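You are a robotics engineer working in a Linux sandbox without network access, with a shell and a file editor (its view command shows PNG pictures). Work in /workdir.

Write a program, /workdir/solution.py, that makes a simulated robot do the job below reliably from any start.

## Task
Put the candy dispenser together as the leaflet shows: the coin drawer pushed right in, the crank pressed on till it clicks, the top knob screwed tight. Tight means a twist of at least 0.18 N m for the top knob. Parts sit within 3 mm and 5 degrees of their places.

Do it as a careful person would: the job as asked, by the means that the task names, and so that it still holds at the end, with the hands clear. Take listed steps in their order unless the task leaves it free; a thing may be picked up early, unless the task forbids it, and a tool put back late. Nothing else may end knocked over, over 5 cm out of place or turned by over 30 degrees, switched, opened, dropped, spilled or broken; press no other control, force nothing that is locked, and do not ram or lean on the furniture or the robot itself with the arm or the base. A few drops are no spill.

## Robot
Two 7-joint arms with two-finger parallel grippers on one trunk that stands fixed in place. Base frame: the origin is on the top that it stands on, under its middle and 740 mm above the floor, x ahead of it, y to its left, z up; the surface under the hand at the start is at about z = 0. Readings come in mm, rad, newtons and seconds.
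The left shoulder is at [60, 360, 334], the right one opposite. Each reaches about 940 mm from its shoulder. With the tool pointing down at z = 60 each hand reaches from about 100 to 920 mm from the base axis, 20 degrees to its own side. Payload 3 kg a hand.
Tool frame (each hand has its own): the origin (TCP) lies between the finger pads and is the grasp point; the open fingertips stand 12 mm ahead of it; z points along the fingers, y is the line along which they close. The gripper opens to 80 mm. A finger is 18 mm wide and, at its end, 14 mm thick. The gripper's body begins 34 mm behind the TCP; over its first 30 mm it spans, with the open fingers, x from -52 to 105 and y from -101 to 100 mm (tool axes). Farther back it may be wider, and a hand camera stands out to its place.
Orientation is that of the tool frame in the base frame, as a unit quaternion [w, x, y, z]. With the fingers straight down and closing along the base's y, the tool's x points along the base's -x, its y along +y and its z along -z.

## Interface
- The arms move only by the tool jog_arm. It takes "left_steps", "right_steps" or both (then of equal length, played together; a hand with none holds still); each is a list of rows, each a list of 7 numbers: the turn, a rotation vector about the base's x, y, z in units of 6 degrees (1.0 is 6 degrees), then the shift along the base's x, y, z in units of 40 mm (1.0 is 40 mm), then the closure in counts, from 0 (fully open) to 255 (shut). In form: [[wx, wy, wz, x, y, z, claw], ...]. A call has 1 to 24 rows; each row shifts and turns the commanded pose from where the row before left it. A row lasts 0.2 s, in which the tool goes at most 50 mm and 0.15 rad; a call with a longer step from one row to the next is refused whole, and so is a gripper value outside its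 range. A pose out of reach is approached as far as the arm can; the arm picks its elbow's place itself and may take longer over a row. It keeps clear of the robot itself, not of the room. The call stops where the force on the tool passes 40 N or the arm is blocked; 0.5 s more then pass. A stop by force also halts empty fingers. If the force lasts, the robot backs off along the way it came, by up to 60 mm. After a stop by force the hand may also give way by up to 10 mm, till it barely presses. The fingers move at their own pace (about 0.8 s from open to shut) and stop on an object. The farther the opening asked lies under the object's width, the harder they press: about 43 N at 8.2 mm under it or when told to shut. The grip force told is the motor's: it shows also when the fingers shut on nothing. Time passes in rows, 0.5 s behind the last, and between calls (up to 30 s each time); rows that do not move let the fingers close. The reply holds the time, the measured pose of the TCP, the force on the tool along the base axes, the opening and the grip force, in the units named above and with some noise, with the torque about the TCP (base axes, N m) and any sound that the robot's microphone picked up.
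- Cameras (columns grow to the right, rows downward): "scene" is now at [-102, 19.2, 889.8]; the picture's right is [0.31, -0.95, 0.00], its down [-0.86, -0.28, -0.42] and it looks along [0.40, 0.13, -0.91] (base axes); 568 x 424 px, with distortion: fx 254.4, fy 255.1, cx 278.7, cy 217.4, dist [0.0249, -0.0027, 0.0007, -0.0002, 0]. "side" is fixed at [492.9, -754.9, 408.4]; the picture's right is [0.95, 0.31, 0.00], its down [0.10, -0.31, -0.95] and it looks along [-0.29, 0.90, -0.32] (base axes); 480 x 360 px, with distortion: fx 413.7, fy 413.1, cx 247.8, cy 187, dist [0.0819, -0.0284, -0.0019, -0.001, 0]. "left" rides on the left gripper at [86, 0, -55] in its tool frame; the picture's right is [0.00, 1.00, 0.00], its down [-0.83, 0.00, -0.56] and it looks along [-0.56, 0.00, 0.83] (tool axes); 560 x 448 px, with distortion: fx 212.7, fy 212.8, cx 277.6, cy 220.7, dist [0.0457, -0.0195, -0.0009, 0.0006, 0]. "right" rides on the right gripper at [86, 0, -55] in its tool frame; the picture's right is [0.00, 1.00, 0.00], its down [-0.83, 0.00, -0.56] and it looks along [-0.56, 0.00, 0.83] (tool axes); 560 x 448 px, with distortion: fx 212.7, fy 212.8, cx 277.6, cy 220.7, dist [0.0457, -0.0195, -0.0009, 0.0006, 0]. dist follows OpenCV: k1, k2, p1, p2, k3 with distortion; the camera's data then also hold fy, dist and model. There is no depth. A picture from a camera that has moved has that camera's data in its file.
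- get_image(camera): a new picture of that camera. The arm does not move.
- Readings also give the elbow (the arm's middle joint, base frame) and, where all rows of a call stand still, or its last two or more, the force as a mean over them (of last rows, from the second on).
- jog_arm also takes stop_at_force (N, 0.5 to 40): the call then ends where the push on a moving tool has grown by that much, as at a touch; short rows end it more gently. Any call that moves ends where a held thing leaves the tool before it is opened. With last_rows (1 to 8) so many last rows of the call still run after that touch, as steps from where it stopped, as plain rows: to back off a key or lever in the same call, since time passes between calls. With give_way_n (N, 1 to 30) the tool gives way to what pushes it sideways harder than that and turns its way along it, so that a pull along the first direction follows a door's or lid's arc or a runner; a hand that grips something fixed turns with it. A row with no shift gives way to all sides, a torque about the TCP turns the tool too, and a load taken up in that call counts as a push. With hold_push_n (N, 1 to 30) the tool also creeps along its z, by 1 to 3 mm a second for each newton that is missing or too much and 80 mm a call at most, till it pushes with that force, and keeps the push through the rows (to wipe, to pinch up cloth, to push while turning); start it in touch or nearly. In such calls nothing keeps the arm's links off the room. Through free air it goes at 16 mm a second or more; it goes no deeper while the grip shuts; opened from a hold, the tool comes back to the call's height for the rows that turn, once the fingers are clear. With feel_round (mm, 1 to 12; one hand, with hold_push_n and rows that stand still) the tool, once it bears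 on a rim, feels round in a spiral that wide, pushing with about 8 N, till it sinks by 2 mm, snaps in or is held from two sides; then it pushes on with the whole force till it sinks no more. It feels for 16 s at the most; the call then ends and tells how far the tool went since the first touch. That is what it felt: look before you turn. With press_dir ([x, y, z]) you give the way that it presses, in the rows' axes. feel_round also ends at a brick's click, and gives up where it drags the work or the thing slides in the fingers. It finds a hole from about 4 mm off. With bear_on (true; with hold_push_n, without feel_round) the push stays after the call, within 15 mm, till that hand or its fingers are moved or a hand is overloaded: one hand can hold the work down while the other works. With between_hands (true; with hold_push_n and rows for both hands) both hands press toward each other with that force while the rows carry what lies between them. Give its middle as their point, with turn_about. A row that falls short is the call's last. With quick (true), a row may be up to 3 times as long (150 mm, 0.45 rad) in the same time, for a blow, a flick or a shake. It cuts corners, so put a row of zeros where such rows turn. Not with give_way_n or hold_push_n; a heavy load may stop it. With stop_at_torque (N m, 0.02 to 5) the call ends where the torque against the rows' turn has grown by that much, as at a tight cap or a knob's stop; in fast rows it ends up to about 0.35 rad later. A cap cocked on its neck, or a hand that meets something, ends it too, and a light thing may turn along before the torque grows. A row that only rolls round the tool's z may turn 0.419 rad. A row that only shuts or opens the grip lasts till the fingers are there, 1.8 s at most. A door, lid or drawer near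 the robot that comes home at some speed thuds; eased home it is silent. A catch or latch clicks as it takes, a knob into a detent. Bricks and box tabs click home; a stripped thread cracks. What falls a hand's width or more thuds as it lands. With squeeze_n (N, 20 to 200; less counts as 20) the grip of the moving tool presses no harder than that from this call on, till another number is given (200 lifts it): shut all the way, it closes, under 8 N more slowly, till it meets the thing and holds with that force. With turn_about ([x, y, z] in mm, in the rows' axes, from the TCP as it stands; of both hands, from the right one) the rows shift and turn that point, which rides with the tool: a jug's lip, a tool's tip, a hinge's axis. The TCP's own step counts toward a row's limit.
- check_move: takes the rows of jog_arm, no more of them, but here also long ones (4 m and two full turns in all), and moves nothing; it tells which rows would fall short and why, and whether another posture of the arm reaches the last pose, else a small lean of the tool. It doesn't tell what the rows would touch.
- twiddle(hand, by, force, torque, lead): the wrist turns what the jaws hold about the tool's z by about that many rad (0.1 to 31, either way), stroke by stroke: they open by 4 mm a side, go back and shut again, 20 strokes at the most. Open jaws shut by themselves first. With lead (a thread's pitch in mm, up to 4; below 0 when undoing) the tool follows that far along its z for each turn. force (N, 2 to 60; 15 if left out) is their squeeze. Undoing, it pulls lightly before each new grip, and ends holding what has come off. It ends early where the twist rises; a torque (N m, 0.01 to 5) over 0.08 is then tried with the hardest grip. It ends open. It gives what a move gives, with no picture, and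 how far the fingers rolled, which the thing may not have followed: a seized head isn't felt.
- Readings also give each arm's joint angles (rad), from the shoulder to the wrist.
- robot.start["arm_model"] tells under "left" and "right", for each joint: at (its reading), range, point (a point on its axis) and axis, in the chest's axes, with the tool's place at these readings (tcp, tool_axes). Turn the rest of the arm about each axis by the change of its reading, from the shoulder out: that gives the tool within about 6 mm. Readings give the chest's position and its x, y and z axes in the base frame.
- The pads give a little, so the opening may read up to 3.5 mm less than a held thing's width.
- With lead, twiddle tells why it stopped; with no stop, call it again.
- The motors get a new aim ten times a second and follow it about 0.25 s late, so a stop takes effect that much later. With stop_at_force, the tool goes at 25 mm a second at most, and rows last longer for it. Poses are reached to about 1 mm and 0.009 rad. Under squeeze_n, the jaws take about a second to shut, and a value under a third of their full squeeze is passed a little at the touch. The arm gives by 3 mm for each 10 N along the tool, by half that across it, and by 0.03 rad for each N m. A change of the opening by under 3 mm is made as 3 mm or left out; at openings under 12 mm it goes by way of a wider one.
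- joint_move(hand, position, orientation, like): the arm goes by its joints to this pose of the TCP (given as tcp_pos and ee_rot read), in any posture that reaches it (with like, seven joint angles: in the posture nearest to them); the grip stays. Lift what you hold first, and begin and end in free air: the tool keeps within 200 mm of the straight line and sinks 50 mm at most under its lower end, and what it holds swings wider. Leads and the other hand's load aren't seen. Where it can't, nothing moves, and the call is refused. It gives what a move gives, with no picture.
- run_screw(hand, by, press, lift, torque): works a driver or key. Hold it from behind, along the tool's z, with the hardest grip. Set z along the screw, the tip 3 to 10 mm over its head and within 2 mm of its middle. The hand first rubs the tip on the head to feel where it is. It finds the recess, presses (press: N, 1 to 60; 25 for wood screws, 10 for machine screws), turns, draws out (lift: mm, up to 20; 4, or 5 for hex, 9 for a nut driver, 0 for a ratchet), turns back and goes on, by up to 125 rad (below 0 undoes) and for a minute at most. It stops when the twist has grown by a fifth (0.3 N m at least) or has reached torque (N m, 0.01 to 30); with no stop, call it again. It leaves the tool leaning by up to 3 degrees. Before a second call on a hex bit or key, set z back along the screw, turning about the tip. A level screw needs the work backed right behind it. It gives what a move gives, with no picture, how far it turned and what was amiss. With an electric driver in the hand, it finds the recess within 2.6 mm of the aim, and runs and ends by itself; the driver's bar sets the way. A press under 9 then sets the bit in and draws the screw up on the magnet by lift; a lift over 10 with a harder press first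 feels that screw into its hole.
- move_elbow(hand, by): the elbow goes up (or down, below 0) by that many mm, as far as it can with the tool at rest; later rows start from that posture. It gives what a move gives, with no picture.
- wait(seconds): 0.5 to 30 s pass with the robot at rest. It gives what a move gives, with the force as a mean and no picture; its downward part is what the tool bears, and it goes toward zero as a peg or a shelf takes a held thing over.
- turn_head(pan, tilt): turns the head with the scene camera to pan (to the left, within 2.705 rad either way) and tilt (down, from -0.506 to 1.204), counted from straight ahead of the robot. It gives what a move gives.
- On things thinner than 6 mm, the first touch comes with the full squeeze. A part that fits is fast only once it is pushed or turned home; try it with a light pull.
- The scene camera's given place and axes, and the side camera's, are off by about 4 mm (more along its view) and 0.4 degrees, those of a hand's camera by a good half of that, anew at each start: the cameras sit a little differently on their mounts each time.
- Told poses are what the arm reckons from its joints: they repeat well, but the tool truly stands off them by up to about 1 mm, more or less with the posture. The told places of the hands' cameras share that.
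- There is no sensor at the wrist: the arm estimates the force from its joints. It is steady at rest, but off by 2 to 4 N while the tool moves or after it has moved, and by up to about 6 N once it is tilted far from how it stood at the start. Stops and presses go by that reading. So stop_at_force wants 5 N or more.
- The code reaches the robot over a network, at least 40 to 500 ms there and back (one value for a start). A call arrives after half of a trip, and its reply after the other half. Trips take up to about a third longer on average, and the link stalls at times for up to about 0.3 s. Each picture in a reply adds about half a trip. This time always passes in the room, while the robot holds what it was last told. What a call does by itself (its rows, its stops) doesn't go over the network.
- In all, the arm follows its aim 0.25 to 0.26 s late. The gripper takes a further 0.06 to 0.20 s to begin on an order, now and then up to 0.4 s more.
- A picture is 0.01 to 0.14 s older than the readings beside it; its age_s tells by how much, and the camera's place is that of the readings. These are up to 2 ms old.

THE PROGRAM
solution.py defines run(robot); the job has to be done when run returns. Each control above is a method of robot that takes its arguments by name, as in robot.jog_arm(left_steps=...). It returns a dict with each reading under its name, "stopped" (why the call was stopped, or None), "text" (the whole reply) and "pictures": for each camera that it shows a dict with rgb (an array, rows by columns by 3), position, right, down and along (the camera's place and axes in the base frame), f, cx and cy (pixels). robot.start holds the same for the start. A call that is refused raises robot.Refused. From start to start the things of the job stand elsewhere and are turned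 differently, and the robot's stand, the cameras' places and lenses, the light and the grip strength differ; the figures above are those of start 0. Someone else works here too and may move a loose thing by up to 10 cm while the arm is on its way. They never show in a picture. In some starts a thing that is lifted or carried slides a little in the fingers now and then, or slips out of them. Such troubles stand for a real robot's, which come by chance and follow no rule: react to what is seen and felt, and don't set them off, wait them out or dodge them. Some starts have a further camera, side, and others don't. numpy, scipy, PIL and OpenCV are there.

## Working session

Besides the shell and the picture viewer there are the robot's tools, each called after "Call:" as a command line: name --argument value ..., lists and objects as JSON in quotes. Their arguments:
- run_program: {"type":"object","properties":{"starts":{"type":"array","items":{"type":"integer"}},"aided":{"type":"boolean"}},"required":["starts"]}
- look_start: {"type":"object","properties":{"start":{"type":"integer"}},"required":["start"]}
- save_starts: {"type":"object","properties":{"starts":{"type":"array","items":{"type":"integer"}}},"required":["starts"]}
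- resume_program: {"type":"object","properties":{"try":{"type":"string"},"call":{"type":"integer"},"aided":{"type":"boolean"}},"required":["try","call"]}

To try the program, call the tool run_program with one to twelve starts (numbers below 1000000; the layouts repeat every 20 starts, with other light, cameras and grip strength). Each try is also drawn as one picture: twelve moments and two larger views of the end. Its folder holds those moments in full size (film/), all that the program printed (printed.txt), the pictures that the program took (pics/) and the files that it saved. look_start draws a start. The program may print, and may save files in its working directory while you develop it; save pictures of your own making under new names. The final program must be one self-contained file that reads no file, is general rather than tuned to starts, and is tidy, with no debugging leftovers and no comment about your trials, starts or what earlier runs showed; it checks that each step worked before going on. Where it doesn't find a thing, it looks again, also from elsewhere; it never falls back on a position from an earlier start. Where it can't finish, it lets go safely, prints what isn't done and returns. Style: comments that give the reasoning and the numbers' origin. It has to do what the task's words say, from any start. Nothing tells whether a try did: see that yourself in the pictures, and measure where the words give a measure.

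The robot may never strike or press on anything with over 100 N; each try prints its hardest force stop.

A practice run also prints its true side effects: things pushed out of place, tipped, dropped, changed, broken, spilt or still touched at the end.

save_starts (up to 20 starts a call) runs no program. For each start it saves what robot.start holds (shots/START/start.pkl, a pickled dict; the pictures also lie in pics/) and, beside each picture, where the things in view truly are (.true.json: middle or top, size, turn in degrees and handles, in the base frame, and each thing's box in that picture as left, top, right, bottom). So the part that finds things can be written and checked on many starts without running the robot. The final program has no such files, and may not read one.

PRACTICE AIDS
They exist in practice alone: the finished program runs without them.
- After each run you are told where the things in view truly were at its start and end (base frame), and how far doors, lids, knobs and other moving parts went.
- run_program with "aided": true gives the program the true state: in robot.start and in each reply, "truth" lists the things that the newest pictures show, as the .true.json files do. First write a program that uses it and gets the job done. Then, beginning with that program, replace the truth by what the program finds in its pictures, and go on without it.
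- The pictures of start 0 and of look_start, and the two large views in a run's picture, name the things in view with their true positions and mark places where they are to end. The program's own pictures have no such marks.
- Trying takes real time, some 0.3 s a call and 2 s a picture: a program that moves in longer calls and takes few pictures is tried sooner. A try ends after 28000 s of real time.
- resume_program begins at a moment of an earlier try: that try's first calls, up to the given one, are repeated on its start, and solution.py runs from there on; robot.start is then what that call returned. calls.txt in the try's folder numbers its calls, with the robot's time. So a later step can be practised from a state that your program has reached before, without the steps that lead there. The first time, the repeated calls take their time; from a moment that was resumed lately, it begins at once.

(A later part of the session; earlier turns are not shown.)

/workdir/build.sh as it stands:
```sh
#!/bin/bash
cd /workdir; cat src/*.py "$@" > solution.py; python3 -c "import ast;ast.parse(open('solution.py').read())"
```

```bash
cd /workdir && cat src/85_front.py src/87_stack.py src/90_run.py
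```

```text
# ---------------------------------------------------------------------------
# The drawer and the crank
# ---------------------------------------------------------------------------

def come_before(rig, plan):
    """Come down before the base's front to the third pose of the plan, with a look from the first and one from there."""
    arm, planned = plan.arm, rig.places["base"]
    arm.follow(plan.way[0], rest=2)
    move = measure_base(rig, [arm.past_load(arm.look())]) @ inverse(planned)
    arm.follow(move @ plan.way[1], rest=1)
    arm.advance(move @ plan.way[2], pace=BRISK, rest=2)
    view = arm.look()
    measure_base(rig, [arm.past_load(view)])
    return view


def hold_base(rig, work):
    """Press the base down by its rod with the other hand: alone, it slides at about 8 N."""
    plan = rig.begin(holding_plans(rig, work, rig.places["base"]))
    arm, (_, hover, tool) = plan.arm, plan.way
    log("holder", arm.name, "lean", round(math.asin(tool[2, 0]) / DEG), plan.cost)  #DBG
    arm.set_gap(ROD_OPENING)
    arm.follow(plan.way[0])
    if come_down(arm, tool, (hover - tool)[:3, 3]) > 3.0 or not arm.seize("base", 6.0):
        raise Trouble("the other hand did not get hold of the rod")
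    arm.jog([arm.row()] * 8, hold_push_n=25.0, press_dir=[0.0, 0.0, -1.0], bear_on=True)


def clear_out(rig):
    """Take the hands away from the work. One that holds the base waits till the other is off the front."""
    for arm in rig.arms:
        if arm.other.holds == "base" and arm.way_back and apart(arm.tool, arm.way_back[0])[0] < 70.0:
            arm.follow(arm.way_back.pop(0), pace=SLOW)
    for arm in sorted(rig.arms, key=lambda arm: -arm.tool[2, 3]):
        if arm.holds == "base":
            arm.relax(-UP)
            arm.holds = None
            arm.grip(ROD_OPENING)
        try:
            arm.back_off()
        except Trouble:   # where the robot will not go straight on, its joints may find a way
            if rig.reply["stopped"] or not rig.park(arm):
                raise
            arm.way_back = []


def insert_drawer(rig, arm):
    """Feed the drawer into its slot as far as the hand can go."""
    grip = seating_grips("drawer", None)[0]
    come_before(rig, rig.begin(seat_plans(rig, "drawer", rig.places["base"], arm.held, arm.gap, [arm])))
    waiting = [arm.tool] + arm.way_back

    # The slot leaves a millimetre. Gripped anew on the table before it, the drawer is level and at a known height.
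    doorstep = rig.places["base"] @ route("drawer")[1]
    if come_down(arm, shifted(doorstep @ inverse(arm.held), 0.7 * UP)) > 20.0:
        raise Trouble("something lies before the base")
    rig.places["drawer"], rig.missing["drawer"] = doorstep, doorstep[:3, 3]
    arm.release()
    view = arm.look()
    lying = measure_lying("drawer", [view], doorstep)
    log("doorstep", lying.support, (inverse(doorstep) @ lying.frame)[:3, 3], at=("drawer", lying.frame))  #DBG
    base = measure_base(rig, [view.past(load_balls("drawer", doorstep))])
    tool = doorstep @ pose((inverse(doorstep) @ lying.frame)[0, 3] * AHEAD) @ grip.tool
    arm.follow(shifted(tool, 5.0 * UP), pace=SLOW / 2)
    arm.settle(tool, pace=CREEP)
    shut_on(rig, arm, "drawer", grip, tool)

    # It is aimed at the middle of the slot's play, and where it catches, a little beside that.
    arm.follow(shifted(arm.tool, PARTS["drawer"].seat[2, 3] * UP), pace=SLOW / 2)
    for aside, rise in ((0.0, 0.7), (0.0, 0.7), (0.0, 1.4), (0.9, 0.7), (-0.9, 0.7), (0.0, 0.1)):
        before, deep = (base @ shifted(stop, [0.0, aside, rise]) @ inverse(arm.held) for stop in route("drawer")[2:])
        arm.settle(before)
        arm.way_back = [before] + waiting
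        short = arm.creep(deep, pace=1.3)
        stood, base = base, measure_base(rig, [arm.past_load(arm.look())])
        log("deep", short, apart(stood, base)[0], arm.tool[2, 3] - tool[2, 3], at=("drawer", arm.tool @ arm.held))  #DBG
        if short + apart(stood, base)[0] < 12.0:
            arm.release()
            rig.built.append("drawer")
            return arm.back_off()
    raise Trouble("it did not go into its slot")


def push_drawer(rig):
    """Push the drawer home with the shut fingertips, and measure how far it went."""
    start, end = pushing_tool(rig.places["base"], 40.0), pushing_tool(rig.places["base"], 0.0)
    plan = rig.begin(rig.plans([[overhead(start), overhead(start), start, end]], gap=0.0, load=NO_LOAD,
                               blocks=rig.blocks(("base",)), tall=rig.base_blocks(rig.places["base"])))
    arm = plan.arm
    arm.set_gap(0.0)
    come_before(rig, plan)
    if rig.setbacks:
        hold_base(rig, plan)
    arm.settle(pushing_tool(rig.places["base"], 36.0))
    arm.way_back.insert(0, arm.tool)
    # Pushed 5 mm too far, the base yields: it slides, and the drawer is sure to be at its stop.
    arm.creep(pushing_tool(rig.places["base"], -5.0), force=30.0 if rig.setbacks else 15.0)
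    base = measure_base(rig, [arm.look()])
    out = (arm.tool - pushing_tool(base, 0.0))[:3, 3] @ base[:3, 0]
    log("out", out, arm.force, at=("drawer", base @ PARTS["drawer"].seat))  #DBG
    clear_out(rig)
    if abs(out) > 2.5:
        raise Trouble("it did not go right in")


def press_crank(rig, arm):
    """Press the crank onto its pin till it clicks, while the other hand holds the base."""
    plan = rig.begin(seat_plans(rig, "crank", rig.places["base"], arm.held, arm.gap, [arm]))
    come_before(rig, plan)
    hold_base(rig, plan)
    view = arm.look()
    base = measure_base(rig, [arm.past_load(view)])
    check_grip(arm, view)
    before, seat = (base @ stop @ plan.twin @ inverse(arm.held) for stop in route("crank")[1:])
    inward = -base[:3, 0]
    arm.settle(before)
    arm.way_back.insert(0, before)
    rig.sounds = ""
    # The catch is met 1.2 mm short of home; a touch long before that is the pin's end.
    short = arm.creep(shifted(seat, 3.0 * inward), force=8.0, pace=1.0) - 3.0
    log("on pin", short, at=("crank", arm.tool @ arm.held))  #DBG
    if short > 4.5:
        arm.jog([arm.row()] * 8, hold_push_n=12.0, feel_round=4.0, press_dir=inward.tolist())
        short = (seat - arm.tool)[:3, 3] @ inward
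        log("felt round", short, at=("crank", arm.tool @ arm.held))  #DBG
    for force in (14.0, 22.0, 30.0, 38.0):
        if short < 4.5 and not rig.clicked():
            arm.feel((4.0 + 0.3 * force) * inward, force, pace=0.7)   # the arm gives by 0.3 mm a newton
            log("push", force, rig.clicked())  #DBG
    if not rig.clicked():
        raise Trouble("it did not click")
    arm.relax(inward)
    arm.release()
    rig.built.append("crank")
    arm.way_back[0] = shifted(arm.tool, -40.0 * inward)
    clear_out(rig)


# ---------------------------------------------------------------------------
# The parts that go over the rod
# ---------------------------------------------------------------------------

THREAD_START = 264.5   # the knob's height when it is set on; tight, it is 5.5 turns lower


def sight_rod(rig, arm, plan):
    """Look at the base and the held part from both lookouts. Gives the base's frame, moved to where the rod's end is."""
    views = []
    for lookout in plan.way[1:3]:
        arm.follow(lookout, pace=BRISK, rest=2)
        views.append(arm.look())
    clear = [arm.past_load(view) for view in views]
    base = measure_base(rig, clear)
    bottom = 260.0 if "dome" in rig.built else 232.0
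    rod = fit(clear, lambda eye, up: rod_edges(eye, up, bottom), base, [1.5, 1.5, 0.0, 0.0, 0.0, 0.0], (4, 2.5, 1.5, 1.5))
    log("rod", (rod.frame - base)[:3, 3], rod.support, rod.count)  #DBG
    check_grip(arm, views[-1])
    return rod.frame if rod.support > 0.3 else base


def turn_back(arm, seat):
    """A hub rolls between the pads on its way down the rod. Turn the part's holes back to where they belong."""
    for _ in range(3):
        error = wrap(bearing(seat[:3, 0]) - bearing((arm.tool @ measure_held(arm, arm.look()))[:3, 0]), 120 * DEG)
        log("rolled", error / DEG)  #DBG
        if abs(error) < 1.5 * DEG:
            return
        arm.jog(arm.rows(pose(), pose(rotation=spin(np.clip(error, -0.2, 0.2))), SLOW) + [arm.row()] * 2)


def stack(rig, arm):
    """Bring the part down over the rod, and let it go."""
    name = arm.holds
    plan = rig.begin(seat_plans(rig, name, rig.places["base"], arm.held, arm.gap, [arm]))
    base = sight_rod(rig, arm, plan)
    seat = PARTS[name].seat @ plan.twin
    last = THREAD_START if name == "knob" else seat[2, 3] + LET_GO[name]

    def tool_at(height):
        return shifted(base @ seat, (height - seat[2, 3]) * UP) @ inverse(arm.held)

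    arm.follow(tool_at(ROD_TOP + 20.0), pace=BRISK)
    if name in THREADED:
        arm.settle(tool_at(ROD_TOP + 4.0))
        height = ROD_TOP - 10.0 + arm.creep(tool_at(ROD_TOP - 10.0), pace=1.0)
        log("threading", height, at=(name, arm.tool @ arm.held))  #DBG
        # The knob stops on the thread 3.5 mm down; after a touch, heights read 1 to 2.7 mm too high.
        if height > (ROD_TOP if name == "knob" else ROD_TOP - 4.0):
            raise Trouble("its bore missed the rod")
        short = 0.0 if name == "knob" else arm.creep(tool_at(last), force=8.0, pace=2.0 if name == "dome" else 4.0)
    else:
        arm.follow(tool_at(last + 20.0), pace=1.5 * SLOW, rest=2)
        view = arm.look()
        if name != "ring":   # which goes on the globe, not on the base
            base = measure_base(rig, [arm.past_load(view)])
        check_grip(arm, view)
        arm.settle(tool_at(last + 10.0))
        short = arm.creep(tool_at(last))
    log("down", short, at=(name, arm.tool @ arm.held))  #DBG
    if name in ("wheel", "guard"):   # these two slide the rest of the way by themselves
        turn_back(arm, base @ seat)
    elif short > 3.0:
        raise Trouble("it stopped short of its seat")
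    let_go = arm.tool
    arm.release()
    rig.missing[name] = base[:3, 3]
    arm.follow(shifted(let_go, 65.0 * UP), pace=BRISK, rest=2, gently=16.0)
    if not sits(rig, name, arm.look()):
        if name not in ("wheel", "guard") and come_down(arm, let_go) < 3.0 and arm.seize(name, arm.width):
            del rig.missing[name]
        raise Trouble("it does not sit on its seat")
    rig.built.append(name)
    del rig.missing[name]
    arm.back_off()


def sits(rig, name, view, tight=False):
    """Whether the part shows on its seat. The fit is good to 3 mm; where the part is absent, its support stays under 0.17."""
    seat = rig.places["base"] @ (pose(THREAD_START * UP) if name == "knob" and not tight else PARTS[name].seat)
    if name == "gasket":   # its edges look like those of the empty groove, but it covers the groove's red
        points = carry(seat, [44.5 * level(angle) + 9.4 * UP for angle in np.arange(48) * 7.5 * DEG])
        pixels = view.pixels(points[~view.hidden(points)])
        log("seated gasket", view.sample(pixels[None], colour_kinds(view)["red"]).mean(), at=(name, seat))  #DBG
        return len(pixels) > 0 and view.sample(pixels[None], colour_kinds(view)["red"]).mean() < 0.2
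    found = fit([view], PARTS[name].edges, seat, [1.5, 1.5, 3.0, 0.03, 0.03, 0.2 * (name in ("wheel", "guard"))])
    change = inverse(seat) @ found.frame
    log("seated", name, change[:3, 3], turn_vector(change[:3, :3]) / DEG, found.support, found.count, at=(name, seat))  #DBG
    return found.support > 0.2 and np.abs(change[:3, 3]).max() < 4.5 and tilt_of(change) < 5 * DEG


def twist(rig, arm, by, torque):
    """Turn the knob down by so many rad; tells whether that torque was reached first."""
    rig.call("twiddle", hand=arm.name, by=by, force=40.0, torque=torque, lead=1.0)
    log("twiddle", torque, rig.reply["fingers rolled"], rig.reply["stopped"], arm.tool[:3, 3], at=("knob", rig.places["base"] @ PARTS["knob"].seat))  #DBG
    return "rose to the torque" in (rig.reply["stopped"] or "")


def tighten_knob(rig):
    """Screw the knob down, and twist it well past the torque that is asked for."""
    grip = seating_grips("knob", None)[0]
    plan = rig.begin(seat_plans(rig, "knob", rig.places["base"], inverse(grip.tool), grip.width))
    arm = plan.arm
    arm.set_gap(grip.width + 18.0)
    arm.follow(plan.way[0], rest=2)
    base = measure_base(rig, [arm.look()])
    height = PARTS["knob"].seat[2, 3] + 1.0 if rig.setbacks else THREAD_START   # a later try finds it further down
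    if come_down(arm, base @ pose(height * UP) @ plan.twin @ grip.tool) > 3.0:
        raise Trouble("a finger met something on the way down")
    # It takes about 38 rad. The hand follows the thread, so after 48 it is set to the knob's height again.
    # A weak grip slips short of 0.32 N m; it is then enough that 0.21 is met again at once.
    tight = any(twist(rig, arm, 12.0, 0.21) for _ in range(4)) and (twist(rig, arm, 1.0, 0.32) or twist(rig, arm, 1.0, 0.21))
    arm.grip(grip.width + 18.0)
    arm.follow(shifted(arm.tool, 50.0 * UP), pace=BRISK, rest=2, gently=16.0)
    arm.way_back = []
    if not (tight and sits(rig, "knob", arm.look(), tight=True)):
        raise Trouble("the knob is not down and tight")
    arm.back_off()
    rig.park(arm)


# ---------------------------------------------------------------------------
# The job
# ---------------------------------------------------------------------------

TRIES = 10   # for each step


def put_on(rig, name):
    if name not in rig.built:
        arm = next((arm for arm in rig.arms if arm.holds == name), None) or pick_up(rig, name)
        {"drawer": insert_drawer, "crank": press_crank}.get(name, stack)(rig, arm)


def recover(rig):
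    """After a setback: get the hands clear, and find what may have moved."""
    for arm in rig.arms:
        if not arm.holds and arm.claw == 255.0:
            arm.release()
    clear_out(rig)
    for arm in rig.arms:
        # A part gets a second chance in the same grip; then it is taken anew.
        if arm.holds and (rig.setbacks % 2 == 0 or "base" in rig.missing):
            put_back(rig, arm)
    for name in sorted(rig.missing):
        # What was lost over the rod may have slid down onto its seat.
        over_rod = name in LET_GO and math.dist(rig.missing[name][:2], rig.places["base"][:2, 3]) < 60.0
        view = view_from(rig, rig.places["base"][:2, 3]) if over_rod and name not in rig.places else None
        if view and sits(rig, name, view):
            rig.built.append(name)
            del rig.missing[name]
        else:
            find_again(rig, name)
    for _ in range(6):   # a globe that lies on its neck takes several grips to stand up again, as it tends to roll back
        if is_tipped("globe", rig.places.get("globe", pose())):
            move_part(rig, "globe", rig.places["base"])
            find_again(rig, "globe")


def give_up(rig):
    """Leave the hands empty and clear, as far as that can still be done."""
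    for rig.setbacks in range(TRIES):
        try:
            clear_out(rig)
            for arm in rig.arms:
                if arm.holds:
                    put_back(rig, arm)
            return
        except (Trouble, rig.robot.Refused):
            continue


def persist(rig, step):
    """Do a step, if need be in several tries."""
    for arm in rig.arms:
        arm.barred = []
    for rig.setbacks in range(TRIES):
        try:
            if rig.setbacks:
                recover(rig)
            return step(rig)
        except (Trouble, rig.robot.Refused) as trouble:
            log("SETBACK", trouble, dump=1)  #DBG
            reason = trouble
    raise Trouble(reason)


def run(robot):
    rig = Rig(robot)
    steps = [("looking over the table", survey), ("placing the base", place_base)]
    for name, part in PARTS.items():
        steps.append((f"putting on the {part.title}", lambda rig, name=name: put_on(rig, name)))
        if name == "drawer":
            steps.append(("pushing the drawer home", push_drawer))
    steps.append(("tightening the knob", tighten_knob))
    try:
        while steps:
            log("STEP", steps[0][0])  #DBG
            persist(rig, steps[0][1])
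            del steps[0]
        print("The candy dispenser is put together.")
    except Trouble as trouble:
        print(f"Not done: {', '.join(title for title, _ in steps)}. It failed because {trouble}.")
        give_up(rig)
    log("END")  #DBG
```

```bash
cd /workdir && ./build.sh dev/log.py && cp -r src /tmp/src_w11a
```

```text
(no output)
```

Call:
run_program --starts '[150,151,152,153,154,155,156,157]' --aided true

```text
start 150: the program ran to its end; ended at 1006 s after 462 calls; force stops 0; side effects: none; picture: runs/047_start150/film.png
truly, at the start (base frame, mm): candy dispenser base middle [149.0, 74.0, 134.0], turned -111.0 degrees; dispensing wheel middle [259.0, 298.0, 11.0], turned 59.0 degrees; guard plate middle [266.0, -353.0, 9.0], turned -35.0 degrees; globe gasket middle [282.0, -156.0, 5.0], turned -88.0 degrees; dispenser globe middle [411.0, 213.0, 53.0], turned 107.0 degrees; top ring middle [412.0, 0.0, 6.0], turned -153.0 degrees; dispenser dome middle [445.0, 492.0, 14.0], turned 127.0 degrees; coin drawer middle [269.0, 438.0, 11.0], turned 143.0 degrees; dispenser crank middle [141.0, -215.0, 9.0], turned -68.0 degrees; top knob middle [224.0, -241.0, 13.0], turned -37.0 degrees; leaflet middle [594.0, -220.0, 133.0], turned -90.0 degrees
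truly, at the end (base frame, mm): candy dispenser base middle [208.0, 74.0, 134.0], turned 13.0 degrees; dispensing wheel middle [208.0, 76.0, 111.0], turned -109.0 degrees; guard plate middle [208.0, 76.0, 131.0], turned 12.0 degrees; globe gasket middle [208.0, 76.0, 127.0], turned -138.0 degrees; dispenser globe middle [208.0, 76.0, 178.0], turned 105.0 degrees; top ring middle [208.0, 77.0, 229.0], turned 175.0 degrees; dispenser dome middle [208.0, 76.0, 245.0], turned 50.0 degrees; coin drawer middle [217.0, 33.0, 20.0], turned 13.0 degrees; dispenser crank middle [224.0, 5.0, 72.0], turned 13.0 degrees; top knob middle [208.0, 76.0, 271.0], turned 6.0 degrees
 541/ 92 v49 SETBACK it slipped out of the fingers [d01]
 687/101 v63 SETBACK it slipped out of the fingers [d02]
 729/104 v68 SETBACK it slid in the fingers [d03]
The candy dispenser is put together.
1006/109 v75 END

start 151: the program ran to its end; ended at 1562 s after 833 calls; force stops 0; side effects: none; picture: runs/047_start151/film.png
truly, at the start (base frame, mm): candy dispenser base middle [209.0, 221.0, 134.0], turned -2.0 degrees; dispensing wheel middle [133.0, 40.0, 11.0], turned 44.0 degrees; guard plate middle [92.0, -107.0, 9.0], turned 153.0 degrees; globe gasket middle [339.0, -120.0, 5.0], turned 157.0 degrees; dispenser globe middle [486.0, 277.0, 53.0], turned 105.0 degrees; top ring middle [462.0, 20.0, 6.0], turned -45.0 degrees; dispenser dome middle [341.0, 429.0, 14.0], turned 171.0 degrees; coin drawer middle [286.0, 19.0, 11.0], turned -38.0 degrees; dispenser crank middle [342.0, -347.0, 9.0], turned 101.0 degrees; top knob middle [276.0, -269.0, 13.0], turned 50.0 degrees; leaflet middle [563.0, -279.0, 133.0], turned -95.0 degrees
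truly, at the end (base frame, mm): candy dispenser base middle [259.0, 246.0, 134.0], turned 15.0 degrees; dispensing wheel middle [258.0, 248.0, 111.0], turned 15.0 degrees; guard plate middle [258.0, 248.0, 131.0], turned 136.0 degrees; globe gasket middle [258.0, 249.0, 127.0], turned 104.0 degrees; dispenser globe middle [258.0, 248.0, 179.0], turned 101.0 degrees; top ring middle [258.0, 248.0, 230.0], turned -48.0 degrees; dispenser dome middle [258.0, 248.0, 245.0], turned -85.0 degrees; coin drawer middle [270.0, 208.0, 20.0], turned 15.0 degrees; dispenser crank middle [277.0, 179.0, 72.0], turned 15.0 degrees; top knob middle [202.0, 169.0, 13.0], turned -78.0 degrees
 491/158 v33 SETBACK it slid in the fingers [d01]
 612/166 v48 SETBACK it slid in the fingers [d02]
 619/167 v48 SETBACK it slipped out of the fingers [d03]
 666/170 v54 SETBACK it slid in the fingers [d04]
 687/171 v57 SETBACK it stopped short of its seat [d05]
 689/171 v57 SETBACK no arm can get there [d06]
 885/200 v77 SETBACK it slipped out of the fingers [d07]
1055/230 v89 SETBACK it slipped out of the fingers [d08]
1100/234 v94 SETBACK it slid in the fingers [d09]
1160/244 v98 SETBACK it slid in the fingers [d10]
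1179/245 v100 SETBACK its bore missed the rod [d11]
1225/248 v104 SETBACK it slid in the fingers [d12]
1246/249 v106 SETBACK its bore missed the rod [d13]
1331/254 v112 SETBACK the knob is not down and tight [d14]
1354/255 v113 SETBACK the knob is not down and tight [d15]
1380/256 v114 SETBACK the knob is not down and tight [d16]
1410/257 v115 SETBACK the knob is not down and tight [d17]
1434/258 v116 SETBACK the knob is not down and tight [d18]
1461/259 v117 SETBACK the knob is not down and tight [d19]
1486/260 v118 SETBACK the knob is not down and tight [d20]
1509/261 v119 SETBACK the knob is not down and tight [d21]
1537/262 v120 SETBACK the knob is not down and tight [d22]
1562/263 v121 SETBACK the knob is not down and tight [d23]
Not done: tightening the knob. It failed because the knob is not down and tight.
1562/263 v121 END

start 152: the program ran to its end; ended at 841 s after 493 calls; force stops 0; side effects: none; picture: runs/047_start152/film.png
truly, at the start (base frame, mm): candy dispenser base middle [288.0, 50.0, 134.0], turned -90.0 degrees; dispensing wheel middle [133.0, 186.0, 11.0], turned 46.0 degrees; guard plate middle [290.0, -96.0, 9.0], turned 48.0 degrees; globe gasket middle [150.0, -173.0, 5.0], turned -126.0 degrees; dispenser globe middle [466.0, 196.0, 53.0], turned -114.0 degrees; top ring middle [155.0, -3.0, 6.0], turned 98.0 degrees; dispenser dome middle [427.0, 397.0, 14.0], turned 98.0 degrees; coin drawer middle [305.0, 403.0, 11.0], turned 17.0 degrees; dispenser crank middle [299.0, -396.0, 9.0], turned -135.0 degrees; top knob middle [306.0, -211.0, 13.0], turned -26.0 degrees; leaflet middle [554.0, -250.0, 133.0], turned -79.0 degrees
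truly, at the end (base frame, mm): candy dispenser base middle [384.0, 51.0, 134.0], turned -105.0 degrees; dispensing wheel middle [133.0, 186.0, 11.0], turned 46.0 degrees; guard plate middle [290.0, -96.0, 9.0], turned 48.0 degrees; globe gasket middle [150.0, -173.0, 5.0], turned -126.0 degrees; dispenser globe middle [466.0, 196.0, 53.0], turned -114.0 degrees; top ring middle [155.0, -3.0, 6.0], turned 98.0 degrees; dispenser dome middle [427.0, 397.0, 14.0], turned 98.0 degrees; coin drawer middle [248.0, 623.0, 11.0], turned 28.0 degrees; dispenser crank middle [299.0, -396.0, 9.0], turned -135.0 degrees; top knob middle [306.0, -211.0, 13.0], turned -26.0 degrees
 204/ 78 v14 SETBACK the coin drawer has been moved [d01]
 246/ 90 v17 SETBACK it slipped out of the fingers [d02]
 325/117 v28 SETBACK the coin drawer is not to be found [d03]
 400/139 v39 SETBACK the coin drawer is not to be found [d04]
 479/166 v50 SETBACK the coin drawer is not to be found [d05]
 551/193 v61 SETBACK the coin drawer is not to be found [d06]
 619/214 v72 SETBACK the coin drawer is not to be found [d07]
 693/240 v83 SETBACK the coin drawer is not to be found [d08]
 763/264 v94 SETBACK the coin drawer is not to be found [d09]
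 840/284 v105 SETBACK the coin drawer is not to be found [d10]
Not done: putting on the coin drawer, pushing the drawer home, putting on the crank, putting on the dispensing wheel, putting on the guard plate, putting on the globe gasket, putting on the globe, putting on the top ring, putting on the dome, putting on the top knob, tightening the knob. It failed because the coin drawer is not to be found.
 840/284 v105 END

start 153: the program ran to its end; ended at 1077 s after 488 calls; force stops 0; side effects: none; picture: runs/047_start153/film.png
truly, at the start (base frame, mm): candy dispenser base middle [193.0, -54.0, 134.0], turned -58.0 degrees; dispensing wheel middle [122.0, 109.0, 11.0], turned 165.0 degrees; guard plate middle [359.0, -116.0, 9.0], turned 60.0 degrees; globe gasket middle [218.0, -291.0, 5.0], turned -86.0 degrees; dispenser globe middle [412.0, 59.0, 53.0], turned 60.0 degrees; top ring middle [408.0, -506.0, 6.0], turned -74.0 degrees; dispenser dome middle [412.0, 323.0, 14.0], turned -1.0 degrees; coin drawer middle [278.0, 323.0, 11.0], turned -155.0 degrees; dispenser crank middle [368.0, -278.0, 9.0], turned 77.0 degrees; top knob middle [310.0, -264.0, 13.0], turned 56.0 degrees; leaflet middle [588.0, -308.0, 133.0], turned -90.0 degrees
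truly, at the end (base frame, mm): candy dispenser base middle [260.0, 99.0, 134.0], turned -16.0 degrees; dispensing wheel middle [261.0, 101.0, 111.0], turned -138.0 degrees; guard plate middle [261.0, 103.0, 131.0], turned 102.0 degrees; globe gasket middle [261.0, 101.0, 127.0], turned -115.0 degrees; dispenser globe middle [260.0, 102.0, 178.0], turned 74.0 degrees; top ring middle [260.0, 102.0, 229.0], turned 2.0 degrees; dispenser dome middle [261.0, 102.0, 245.0], turned -32.0 degrees; coin drawer middle [249.0, 61.0, 20.0], turned -16.0 degrees; dispenser crank middle [241.0, 32.0, 72.0], turned -16.0 degrees; top knob middle [261.0, 102.0, 271.0], turned 73.0 degrees
 383/145 v27 SETBACK no arm can get there [d01]
 383/146 v27 SETBACK no arm can get there [d02]
The candy dispenser is put together.
1077/184 v77 END

start 154: the program ran to its end; ended at 879 s after 403 calls; force stops 0; side effects: none; picture: runs/047_start154/film.png
truly, at the start (base frame, mm): candy dispenser base middle [229.0, 157.0, 134.0], turned -20.0 degrees; dispensing wheel middle [271.0, 312.0, 11.0], turned 69.0 degrees; guard plate middle [261.0, -148.0, 9.0], turned 17.0 degrees; globe gasket middle [179.0, -26.0, 5.0], turned -79.0 degrees; dispenser globe middle [422.0, 315.0, 53.0], turned -94.0 degrees; top ring middle [385.0, 136.0, 6.0], turned -136.0 degrees; dispenser dome middle [401.0, 463.0, 14.0], turned 109.0 degrees; coin drawer middle [209.0, 439.0, 11.0], turned -159.0 degrees; dispenser crank middle [59.0, -138.0, 9.0], turned 152.0 degrees; top knob middle [377.0, -87.0, 13.0], turned 147.0 degrees; leaflet middle [525.0, -211.0, 133.0], turned -92.0 degrees
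truly, at the end (base frame, mm): candy dispenser base middle [234.0, 148.0, 134.0], turned 7.0 degrees; dispensing wheel middle [234.0, 151.0, 111.0], turned 7.0 degrees; guard plate middle [234.0, 150.0, 131.0], turned 7.0 degrees; globe gasket middle [235.0, 150.0, 127.0], turned -74.0 degrees; dispenser globe middle [235.0, 150.0, 178.0], turned -133.0 degrees; top ring middle [235.0, 150.0, 229.0], turned -145.0 degrees; dispenser dome middle [234.0, 150.0, 245.0], turned 175.0 degrees; coin drawer middle [238.0, 108.0, 20.0], turned 7.0 degrees; dispenser crank middle [242.0, 79.0, 72.0], turned 7.0 degrees; top knob middle [234.0, 150.0, 271.0], turned 129.0 degrees
The candy dispenser is put together.
 879/123 v68 END

start 155: the program ran to its end; ended at 1291 s after 524 calls; force stops 0; side effects: none; picture: runs/047_start155/film.png
truly, at the start (base frame, mm): candy dispenser base middle [250.0, -164.0, 134.0], turned -87.0 degrees; dispensing wheel middle [238.0, 249.0, 11.0], turned 149.0 degrees; guard plate middle [224.0, -313.0, 9.0], turned -80.0 degrees; globe gasket middle [123.0, 92.0, 5.0], turned 102.0 degrees; dispenser globe middle [496.0, 307.0, 53.0], turned -44.0 degrees; top ring middle [312.0, -1.0, 6.0], turned -92.0 degrees; dispenser dome middle [381.0, 539.0, 14.0], turned -86.0 degrees; coin drawer middle [240.0, 537.0, 11.0], turned -49.0 degrees; dispenser crank middle [355.0, -312.0, 9.0], turned -31.0 degrees; top knob middle [374.0, -165.0, 13.0], turned 127.0 degrees; leaflet middle [569.0, -67.0, 133.0], turned -93.0 degrees
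truly, at the end (base frame, mm): candy dispenser base middle [215.0, -138.0, 134.0], turned -179.0 degrees; dispensing wheel middle [215.0, -141.0, 111.0], turned -179.0 degrees; guard plate middle [215.0, -141.0, 131.0], turned -59.0 degrees; globe gasket middle [215.0, -141.0, 127.0], turned 130.0 degrees; dispenser globe middle [215.0, -141.0, 178.0], turned -85.0 degrees; top ring middle [216.0, -141.0, 229.0], turned -106.0 degrees; dispenser dome middle [215.0, -141.0, 245.0], turned -174.0 degrees; coin drawer middle [214.0, -98.0, 20.0], turned -179.0 degrees; dispenser crank middle [213.0, -68.0, 72.0], turned -179.0 degrees; top knob middle [215.0, -141.0, 271.0], turned 81.0 degrees
  99/ 66 v5 SETBACK the left hand did not get where it was sent [d01]
 790/175 v55 SETBACK it stopped short of its seat [d02]
 816/177 v58 SETBACK it stopped short of its seat [d03]
 884/180 v63 SETBACK it stopped short of its seat [d04]
 888/181 v63 SETBACK it slipped out of the fingers [d05]
The candy dispenser is put together.
1290/196 v84 END

start 156: the program ran to its end; ended at 1090 s after 465 calls; force stops 0; side effects: none; picture: runs/047_start156/film.png
truly, at the start (base frame, mm): candy dispenser base middle [409.0, 64.0, 134.0], turned -22.0 degrees; dispensing wheel middle [164.0, -57.0, 11.0], turned 81.0 degrees; guard plate middle [331.0, -354.0, 9.0], turned 158.0 degrees; globe gasket middle [238.0, 99.0, 5.0], turned -83.0 degrees; dispenser globe middle [373.0, 261.0, 53.0], turned -82.0 degrees; top ring middle [330.0, -136.0, 6.0], turned 21.0 degrees; dispenser dome middle [421.0, 407.0, 14.0], turned -62.0 degrees; coin drawer middle [222.0, 404.0, 11.0], turned 144.0 degrees; dispenser crank middle [108.0, -170.0, 9.0],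 turned -55.0 degrees; top knob middle [251.0, -43.0, 13.0], turned -52.0 degrees; leaflet middle [573.0, -250.0, 133.0], turned -89.0 degrees
truly, at the end (base frame, mm): candy dispenser base middle [408.0, 67.0, 134.0], turned 106.0 degrees; dispensing wheel middle [405.0, 67.0, 111.0], turned 104.0 degrees; guard plate middle [405.0, 66.0, 131.0], turned -132.0 degrees; globe gasket middle [405.0, 66.0, 127.0], turned -111.0 degrees; dispenser globe middle [406.0, 66.0, 178.0], turned -97.0 degrees; top ring middle [405.0, 66.0, 229.0], turned 37.0 degrees; dispenser dome middle [405.0, 66.0, 245.0], turned -112.0 degrees; coin drawer middle [446.0, 79.0, 20.0], turned 106.0 degrees; dispenser crank middle [475.0, 86.0, 72.0], turned 106.0 degrees; top knob middle [405.0, 66.0, 271.0], turned -55.0 degrees
 342/ 74 v23 SETBACK it slid in the fingers [d01]
 651/ 92 v49 SETBACK it stopped short of its seat [d02]
 673/ 93 v52 SETBACK it stopped short of its seat [d03]
The candy dispenser is put together.
1090/106 v76 END

start 157: the program ran to its end; ended at 1143 s after 621 calls; force stops 0; side effects: none; picture: runs/047_start157/film.png
truly, at the start (base frame, mm): candy dispenser base middle [420.0, 91.0, 134.0], turned 75.0 degrees; dispensing wheel middle [251.0, -76.0, 11.0], turned 102.0 degrees; guard plate middle [307.0, -322.0, 9.0], turned -69.0 degrees; globe gasket middle [263.0, 66.0, 5.0], turned 70.0 degrees; dispenser globe middle [454.0, 267.0, 53.0], turned -115.0 degrees; top ring middle [395.0, -123.0, 6.0], turned 96.0 degrees; dispenser dome middle [320.0, 428.0, 14.0], turned 17.0 degrees; coin drawer middle [283.0, 249.0, 11.0], turned 78.0 degrees; dispenser crank middle [156.0, -272.0, 9.0], turned 41.0 degrees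; top knob middle [266.0, -191.0, 13.0], turned 100.0 degrees; leaflet middle [588.0, -212.0, 133.0], turned -90.0 degrees
truly, at the end (base frame, mm): candy dispenser base middle [510.0, 100.0, 134.0], turned -59.0 degrees; dispensing wheel middle [512.0, 102.0, 111.0], turned 60.0 degrees; guard plate middle [512.0, 101.0, 131.0], turned -178.0 degrees; globe gasket middle [512.0, 102.0, 127.0], turned 148.0 degrees; dispenser globe middle [513.0, 104.0, 179.0], turned -144.0 degrees; top ring middle [512.0, 103.0, 230.0], turned 100.0 degrees; dispenser dome middle [512.0, 102.0, 245.0], turned -7.0 degrees; coin drawer middle [474.0, 79.0, 20.0], turned -61.0 degrees; dispenser crank middle [450.0, 64.0, 72.0], turned -59.0 degrees; top knob middle [446.0, 39.0, 14.0], turned 171.0 degrees; leaflet middle [588.0, -212.0, 133.0], turned -90.0 degrees
 701/133 v60 SETBACK it does not sit on its seat [d01]
 844/150 v75 SETBACK it slid in the fingers [d02]
 874/151 v78 SETBACK it does not sit on its seat [d03]
 913/152 v80 SETBACK the knob is not down and tight [d04]
 936/153 v81 SETBACK the knob is not down and tight [d05]
 962/154 v82 SETBACK the knob is not down and tight [d06]
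 987/155 v83 SETBACK the knob is not down and tight [d07]
1014/156 v84 SETBACK the knob is not down and tight [d08]
1047/157 v85 SETBACK the knob is not down and tight [d09]
1068/158 v86 SETBACK the knob is not down and tight [d10]
1095/159 v87 SETBACK the knob is not down and tight [d11]
1121/160 v88 SETBACK the knob is not down and tight [d12]
1143/161 v89 SETBACK the knob is not down and tight [d13]
Not done: tightening the knob. It failed because the knob is not down and tight.
1143/161 v89 END
```

```bash
cd /workdir && grep -n "" runs/047_start157/log.txt | sed -n '/STEP putting on the top ring/,$p' | cut -c1-260 | head -70
```

```text
124: 651/129 v54 STEP putting on the top ring
125: 655/131 v54 take ring left lean 0 cost 0.08
126: 657/131 v55 find ring 0.95 | true-est [0.  1.  0.5]
127: 660/131 v56 lying ring 0.88 157 | true-est [-0.   0.5  0.5]
128: 677/133 v58 base 0.45 926 | true-est [-0.8  0.4 -0. ] yaw 0
129: 677/133 v58 rod [-0.6  0.3 -0. ] 0.82 88
130: 677/133 v58 in hand ring 5.50 (0.52, 108, array([ 0.4, -0.1,  0.5]), array([-0.2, -1. , -0. ])) (0.53, 108, array([ 0.6, -0.4,  0.3]), array([-0.3, -0.8, -0.1])) | true-est [-0.7 -1.1  0.1]
131: 682/133 v59 in hand ring 5.50 (0.51, 108, array([ 0., -0., -0.]), array([-0.,  0., -0.])) (0.54, 108, array([ 0. , -0.3, -0.3]), array([ 0.1,  0.2, -0.4])) | true-est [-0.4 -0.7  0.4]
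132: 686/133 v59 down 0.00 | true-est [-0.1 -0.6  1.4]
133: 689/133 v60 seated ring [-0.2  1.4  2.7] [-4.9  1.2 -0. ] 0.48 157 | true-est [ 0.6 -2.2  4. ]
134: 701/133 v60 SETBACK it does not sit on its seat [d01]
135: 710/134 v62 base 0.45 930 | true-est [-0.5  0.4 -0.3] yaw 0
136: 710/134 v62 rod [-1.   0.3 -0. ] 0.80 88
137: 710/134 v62 in hand ring 5.50 (0.31, 108, array([ 0.5, -0. ,  2.1]), array([ 0.2,  0.4, -0.1])) (0.57, 108, array([ 0.8, -0.6,  4.1]), array([-1.7,  2. , -0.1])) | true-est [-0.2 -0.1 -3.2]
138: 714/134 v63 in hand ring 5.50 (0.56, 108, array([-0. , -0. ,  0.1]), array([ 0.,  0., -0.])) (0.56, 108, array([ 0. , -0.1, -0.1]), array([ 0.1, -0. , -0. ])) | true-est [ 0.8 -0.2 -0.9]
139: 722/134 v63 down 0.00 | true-est [0.4 0.1 1.3]
140: 725/134 v64 seated ring [-0.6 -2.2 -0.5] [ 0.6  0.9 -0. ] 0.68 157 | true-est [-0.1  2.9  0. ]
141: 727/134 v64 STEP putting on the dome
142: 740/145 v64 take dome left lean 42 cost 0.57
143: 741/145 v65 find dome 0.92 | true-est [0. 3. 0.]
144: 744/145 v66 lying dome 0.99 140 | true-est [0.5 0.7 0. ]
145: 764/146 v66 laid dome 0 lean 42 short 1.52 | true-est [ 0. -1.  2.]
146: 774/147 v66 take dome left lean 0 cost 0.43
147: 776/147 v67 find dome 0.95 | true-est [-2.  0.  0.]
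148: 778/147 v68 lying dome 0.88 140 | true-est [-0.2 -0.   0. ]
149: 796/148 v70 base 0.46 939 | true-est [ 0.1 -0.3  0.4] yaw 0
150: 796/148 v70 rod [-0.1 -0.1 -0. ] 0.92 88
151: 796/148 v70 in hand dome 28.30 (0.72, 101, array([-0.7,  0.1,  0.3]), array([-0. , -0.2,  0. ])) (0.73, 101, array([-0.7,  0.1,  0.3]), array([ 0. , -0.2,  0. ])) | true-est [0.6 0.4 0. ]
152: 807/148 v70 threading 258.00 | true-est [ 0.1 -0.   0.6]
153: 811/148 v70 down 0.00 | true-est [-0.2 -0.3  0.5]
154: 814/148 v71 seated dome [ 0.3  0.2 -0.9] [-1.5  0.9 -0. ] 0.77 140 | true-est [-0.5  0.1  0. ]
155: 815/148 v71 STEP putting on the top knob
156: 818/150 v71 take knob left lean 0 cost 0.09
157: 820/150 v72 find knob 0.93 | true-est [1. 1. 0.]
158: 822/150 v73 lying knob 0.72 92 | true-est [-0.2  0.4 -0. ]
159: 844/150 v75 base 0.69 280 | true-est [ 0.4 -0.7  0.5] yaw 0
160: 844/150 v75 rod [ 0.1 -0.4  0. ] 0.92 12
161: 844/150 v75 in hand knob 26.60 (0.49, 65, array([-0.1,  0. , -0.8]), array([-0. , -0.1,  0. ])) (0.67, 67, array([-0.2, -0.5, -1.1]), array([-0. , -9.2, -0. ])) | true-est [-0.4  0.4  0.4]
162: 844/150 v75 SETBACK it slid in the fingers [d02]
163: 851/151 v77 base 0.69 280 | true-est [ 0.3 -0.4  0.4] yaw 0
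164: 851/151 v77 rod [-0.  -0.6 -0. ] 0.75 12
165: 851/151 v77 in hand knob 26.60 (0.48, 67, array([-0.1, -0.1,  0.2]), array([0. , 0.2, 0. ])) (0.69, 67, array([-3.5,  0. ,  3.3]), array([-0.3,  2.3, -0. ])) | true-est [-0.6 -0.4 -1.1]
166: 859/151 v77 threading 265.35 | true-est [-1.8 -3.1  2.7]
167: 859/151 v77 down 0.00 | true-est [-1.8 -3.1  2.7]
168: 860/151 v77    > heard: thud
169: 862/151 v78 seated knob [-0.5 -0.3  1. ] [ 0.1 -0.2  0. ] 0.11 92 | true-est [ -66.2  -63.  -263.5]
170: 874/151 v78 SETBACK it does not sit on its seat [d03]
171: 886/152 v79 seated knob [ 1.  -0.8 -0.8] [0.5 0.6 0. ] 0.41 67 | true-est [ -66.2  -63.  -263.5]
172: 886/152 v79 STEP tightening the knob
173: 890/152 v80 base 0.80 140 | true-est [ 0.  -0.5  0.4] yaw 0
174: 903/152 v80    > stopped: the jaws are shut, and hold nothing
175: 903/152 v80 twiddle 0.21 0.00 the jaws are shut, and hold nothing [511.8 102.7 285. ] | true-est [ -66.6  -63.  -258. ]
176: 905/152 v80    > stopped: the jaws are shut, and hold nothing
177: 905/152 v80 twiddle 0.21 0.00 the jaws are shut, and hold nothing [511.8 102.7 285. ] | true-est [ -66.6  -63.  -258. ]
178: 907/152 v80    > stopped: the jaws are shut, and hold nothing
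179: 907/152 v80 twiddle 0.21 0.00 the jaws are shut, and hold nothing [511.8 102.7 285. ] | true-est [ -66.6  -63.  -258. ]
180: 909/152 v80    > stopped: the jaws are shut, and hold nothing
181: 909/152 v80 twiddle 0.21 0.00 the jaws are shut, and hold nothing [511.8 102.7 285. ] | true-est [ -66.6  -63.  -258. ]
182: 913/152 v80 SETBACK the knob is not down and tight [d04]
183: 917/153 v81 base 0.83 140 | true-est [ 0.2 -0.5  0.4] yaw 0
184: 926/153 v81    > stopped: the jaws are shut, and hold nothing
185: 926/153 v81 twiddle 0.21 0.00 the jaws are shut, and hold nothing [512.1 102.  279.9] | true-est [ -66.4  -63.  -258. ]
186: 928/153 v81    > stopped: the jaws are shut, and hold nothing
187: 928/153 v81 twiddle 0.21 0.00 the jaws are shut, and hold nothing [512.1 102.  279.9] | true-est [ -66.4  -63.  -258. ]
188: 930/153 v81    > stopped: the jaws are shut, and hold nothing
189: 930/153 v81 twiddle 0.21 0.00 the jaws are shut, and hold nothing [512.1 102.  279.9] | true-est [ -66.4  -63.  -258. ]
190: 933/153 v81    > stopped: the jaws are shut, and hold nothing
191: 933/153 v81 twiddle 0.21 0.00 the jaws are shut, and hold nothing [512.1 102.  279.9] | true-est [ -66.4  -63.  -258. ]
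192: 936/153 v81 SETBACK the knob is not down and tight [d05]
193: 939/154 v82 base 0.83 140 | true-est [ 0.3 -0.7  0.2] yaw 0
```

```bash
cd /workdir && grep -n "" runs/047_start151/log.txt | sed -n '/STEP putting on the top knob/,$p' | cut -c1-260 | head -60
```

```text
198: 988/215 v85 STEP putting on the top knob
199:1003/227 v85 take knob right lean 51 cost 0.57
200:1004/227 v86 find knob 0.92 | true-est [1. 2. 0.]
201:1008/228 v87 lying knob 0.83 88 | true-est [0.7 0.9 0. ]
202:1028/228 v87 laid knob 0 lean 51 short 1.08 | true-est [1. 0. 1.]
203:1037/229 v87 take knob right lean 0 cost 0.32
204:1038/229 v88 find knob 0.93 | true-est [2. 1. 0.]
205:1041/230 v89 lying knob 0.80 91 | true-est [ 0.7  0.2 -0. ]
206:1055/230 v89    > heard: thud, thud
207:1055/230 v89    > stopped (right hand): the held thing left the tool; the commanded pose is now the measured one
208:1055/230 v89 SETBACK it slipped out of the fingers [d08]
209:1065/231 v90 find knob 0.92 | true-est [-1.  4.  0.]
210:1077/233 v90 take knob right lean 0 cost 1.93
211:1078/233 v91 find knob 0.92 | true-est [3. 2. 0.]
212:1081/233 v92 lying knob 0.60 92 | true-est [6.  2.4 0. ]
213:1100/234 v94 base 0.79 280 | true-est [0.3 0.8 0.4] yaw 0
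214:1100/234 v94 rod [0.1 1.  0. ] 0.75 12
215:1100/234 v94 in hand knob 26.30 (0.24, 65, array([ 1.1, -0.1,  1.3]), array([-0. , -0.1, -0. ])) (0.47, 67, array([ 5.9, -0.2, -2.4]), array([  0. , -22.5,   0. ])) | true-est [ 6.2 -2.  -0.5]
216:1100/234 v94 SETBACK it slid in the fingers [d09]
217:1117/235 v94 laid knob 0 lean 23 short 7.76 | true-est [-6.  -1.6  1. ]
218:1136/242 v94 take knob right lean 0 cost 1.25
219:1138/242 v95 find knob 0.93 | true-est [2.  0.4 0. ]
220:1140/243 v96 lying knob 0.62 92 | true-est [5.4 0.5 0. ]
221:1160/244 v98 base 0.83 280 | true-est [0.4 1.  0.3] yaw 0
222:1160/244 v98 rod [-0.  1.  0.] 0.83 12
223:1160/244 v98 in hand knob 26.30 (0.15, 65, array([-0.4,  0. , -0.5]), array([ 0. , -0.2, -0. ])) (0.47, 66, array([ 6.4, -0.1, -2.8]), array([  0. , -21.6,   0. ])) | true-est [ 6.1 -1.3 -0.5]
224:1160/244 v98 SETBACK it slid in the fingers [d10]
225:1169/245 v100 base 0.74 241 | true-est [0.4 0.7 0.2] yaw 0
226:1169/245 v100 rod [-0.1  0.7  0. ] 1.00 12
227:1169/245 v100 in hand knob 26.30 (0.47, 66, array([ 0.1, -0. , -0. ]), array([-0.,  0., -0.])) (0.48, 68, array([ 0.8, -0.1, -0.4]), array([-0.3,  5.4, -0.1])) | true-est [ 6.5 -3.5 -7.4]
228:1179/245 v100 threading 272.80 | true-est [ 6.8 -3.3 -6.8]
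229:1179/245 v100 SETBACK its bore missed the rod [d11]
230:1193/246 v100 laid knob 0 lean 22 short 7.93 | true-est [ 5. -6.  1.]
231:1202/247 v100 take knob right lean 0 cost 0.15
232:1204/247 v101 find knob 0.92 | true-est [ 3. -1.  0.]
233:1207/247 v102 lying knob 0.63 91 | true-est [ 6.  -0.1  0. ]
234:1225/248 v104 base 0.82 280 | true-est [0.4 0.9 0.1] yaw 0
235:1225/248 v104 rod [-0.1  1.   0. ] 0.83 12
236:1225/248 v104 in hand knob 26.30 (0.13, 65, array([-0.2,  0. , -0.5]), array([ 0. , -0.4,  0. ])) (0.47, 66, array([ 6.2, -0.1, -2.5]), array([  0. , -21.5,   0. ])) | true-est [ 5.7 -1.5 -1. ]
237:1225/248 v104 SETBACK it slid in the fingers [d12]
238:1235/249 v106 base 0.75 241 | true-est [ 0.4  1.  -0.1] yaw 0
239:1235/249 v106 rod [-0.2 -0.   0. ] 0.75 12
240:1235/249 v106 in hand knob 26.30 (0.37, 66, array([ 0.1, -0. ,  0.1]), array([ 0. ,  0.1, -0. ])) (0.37, 64, array([ 1.7, -0.3, -1.2]), array([  0.1, -21.9,  -0. ])) | true-est [ 6.3  4.  -7.5]
241:1246/249 v106 threading 273.04 | true-est [ 6.4  4.1 -7. ]
242:1246/249 v106 SETBACK its bore missed the rod [d13]
243:1262/250 v106 laid knob 0 lean 21 short 7.73 | true-est [-6.  4.  1.]
244:1271/251 v106 take knob right lean 0 cost 0.17
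245:1272/251 v107 find knob 0.91 | true-est [ 0. -1.  0.]
246:1275/251 v108 lying knob 0.63 91 | true-est [-4.7 -3.1  0. ]
247:1294/252 v110 base 0.74 280 | true-est [-0.2  1.1  0.2] yaw 0
248:1294/252 v110 rod [ 0.4  0.2 -0. ] 0.83 12
249:1294/252 v110 in hand knob 26.00 (0.37, 61, array([0.8, 0. , 1.5]), array([-0., -0.,  0.])) (0.42, 62, array([-1.4, -0.1,  3.5]), array([ 0.1, -2.2,  0. ])) | true-est [-5.6  1.6 -0.5]
250:1302/252 v110 threading 266.14 | true-est [-6.6  1.3  0.9]
251:1302/252 v110 down 0.00 | true-est [-6.6  1.3  0.9]
252:1303/252 v110    > heard: thud
253:1305/252 v111 seated knob [ 0.8 -1.   2.1] [0.5 0.1 0. ] 0.20 92 | true-est [ -56.5  -78.8 -264.5]
254:1305/252 v111 STEP tightening the knob
255:1310/254 v112 base 0.76 140 | true-est [-0.1  1.2  0.4] yaw 0
256:1321/254 v112    > stopped: the jaws are shut, and hold nothing
257:1321/254 v112 twiddle 0.21 0.00 the jaws are shut, and hold nothing [258.7 247.5 285. ] | true-est [ -56.3  -78.7 -259. ]
```

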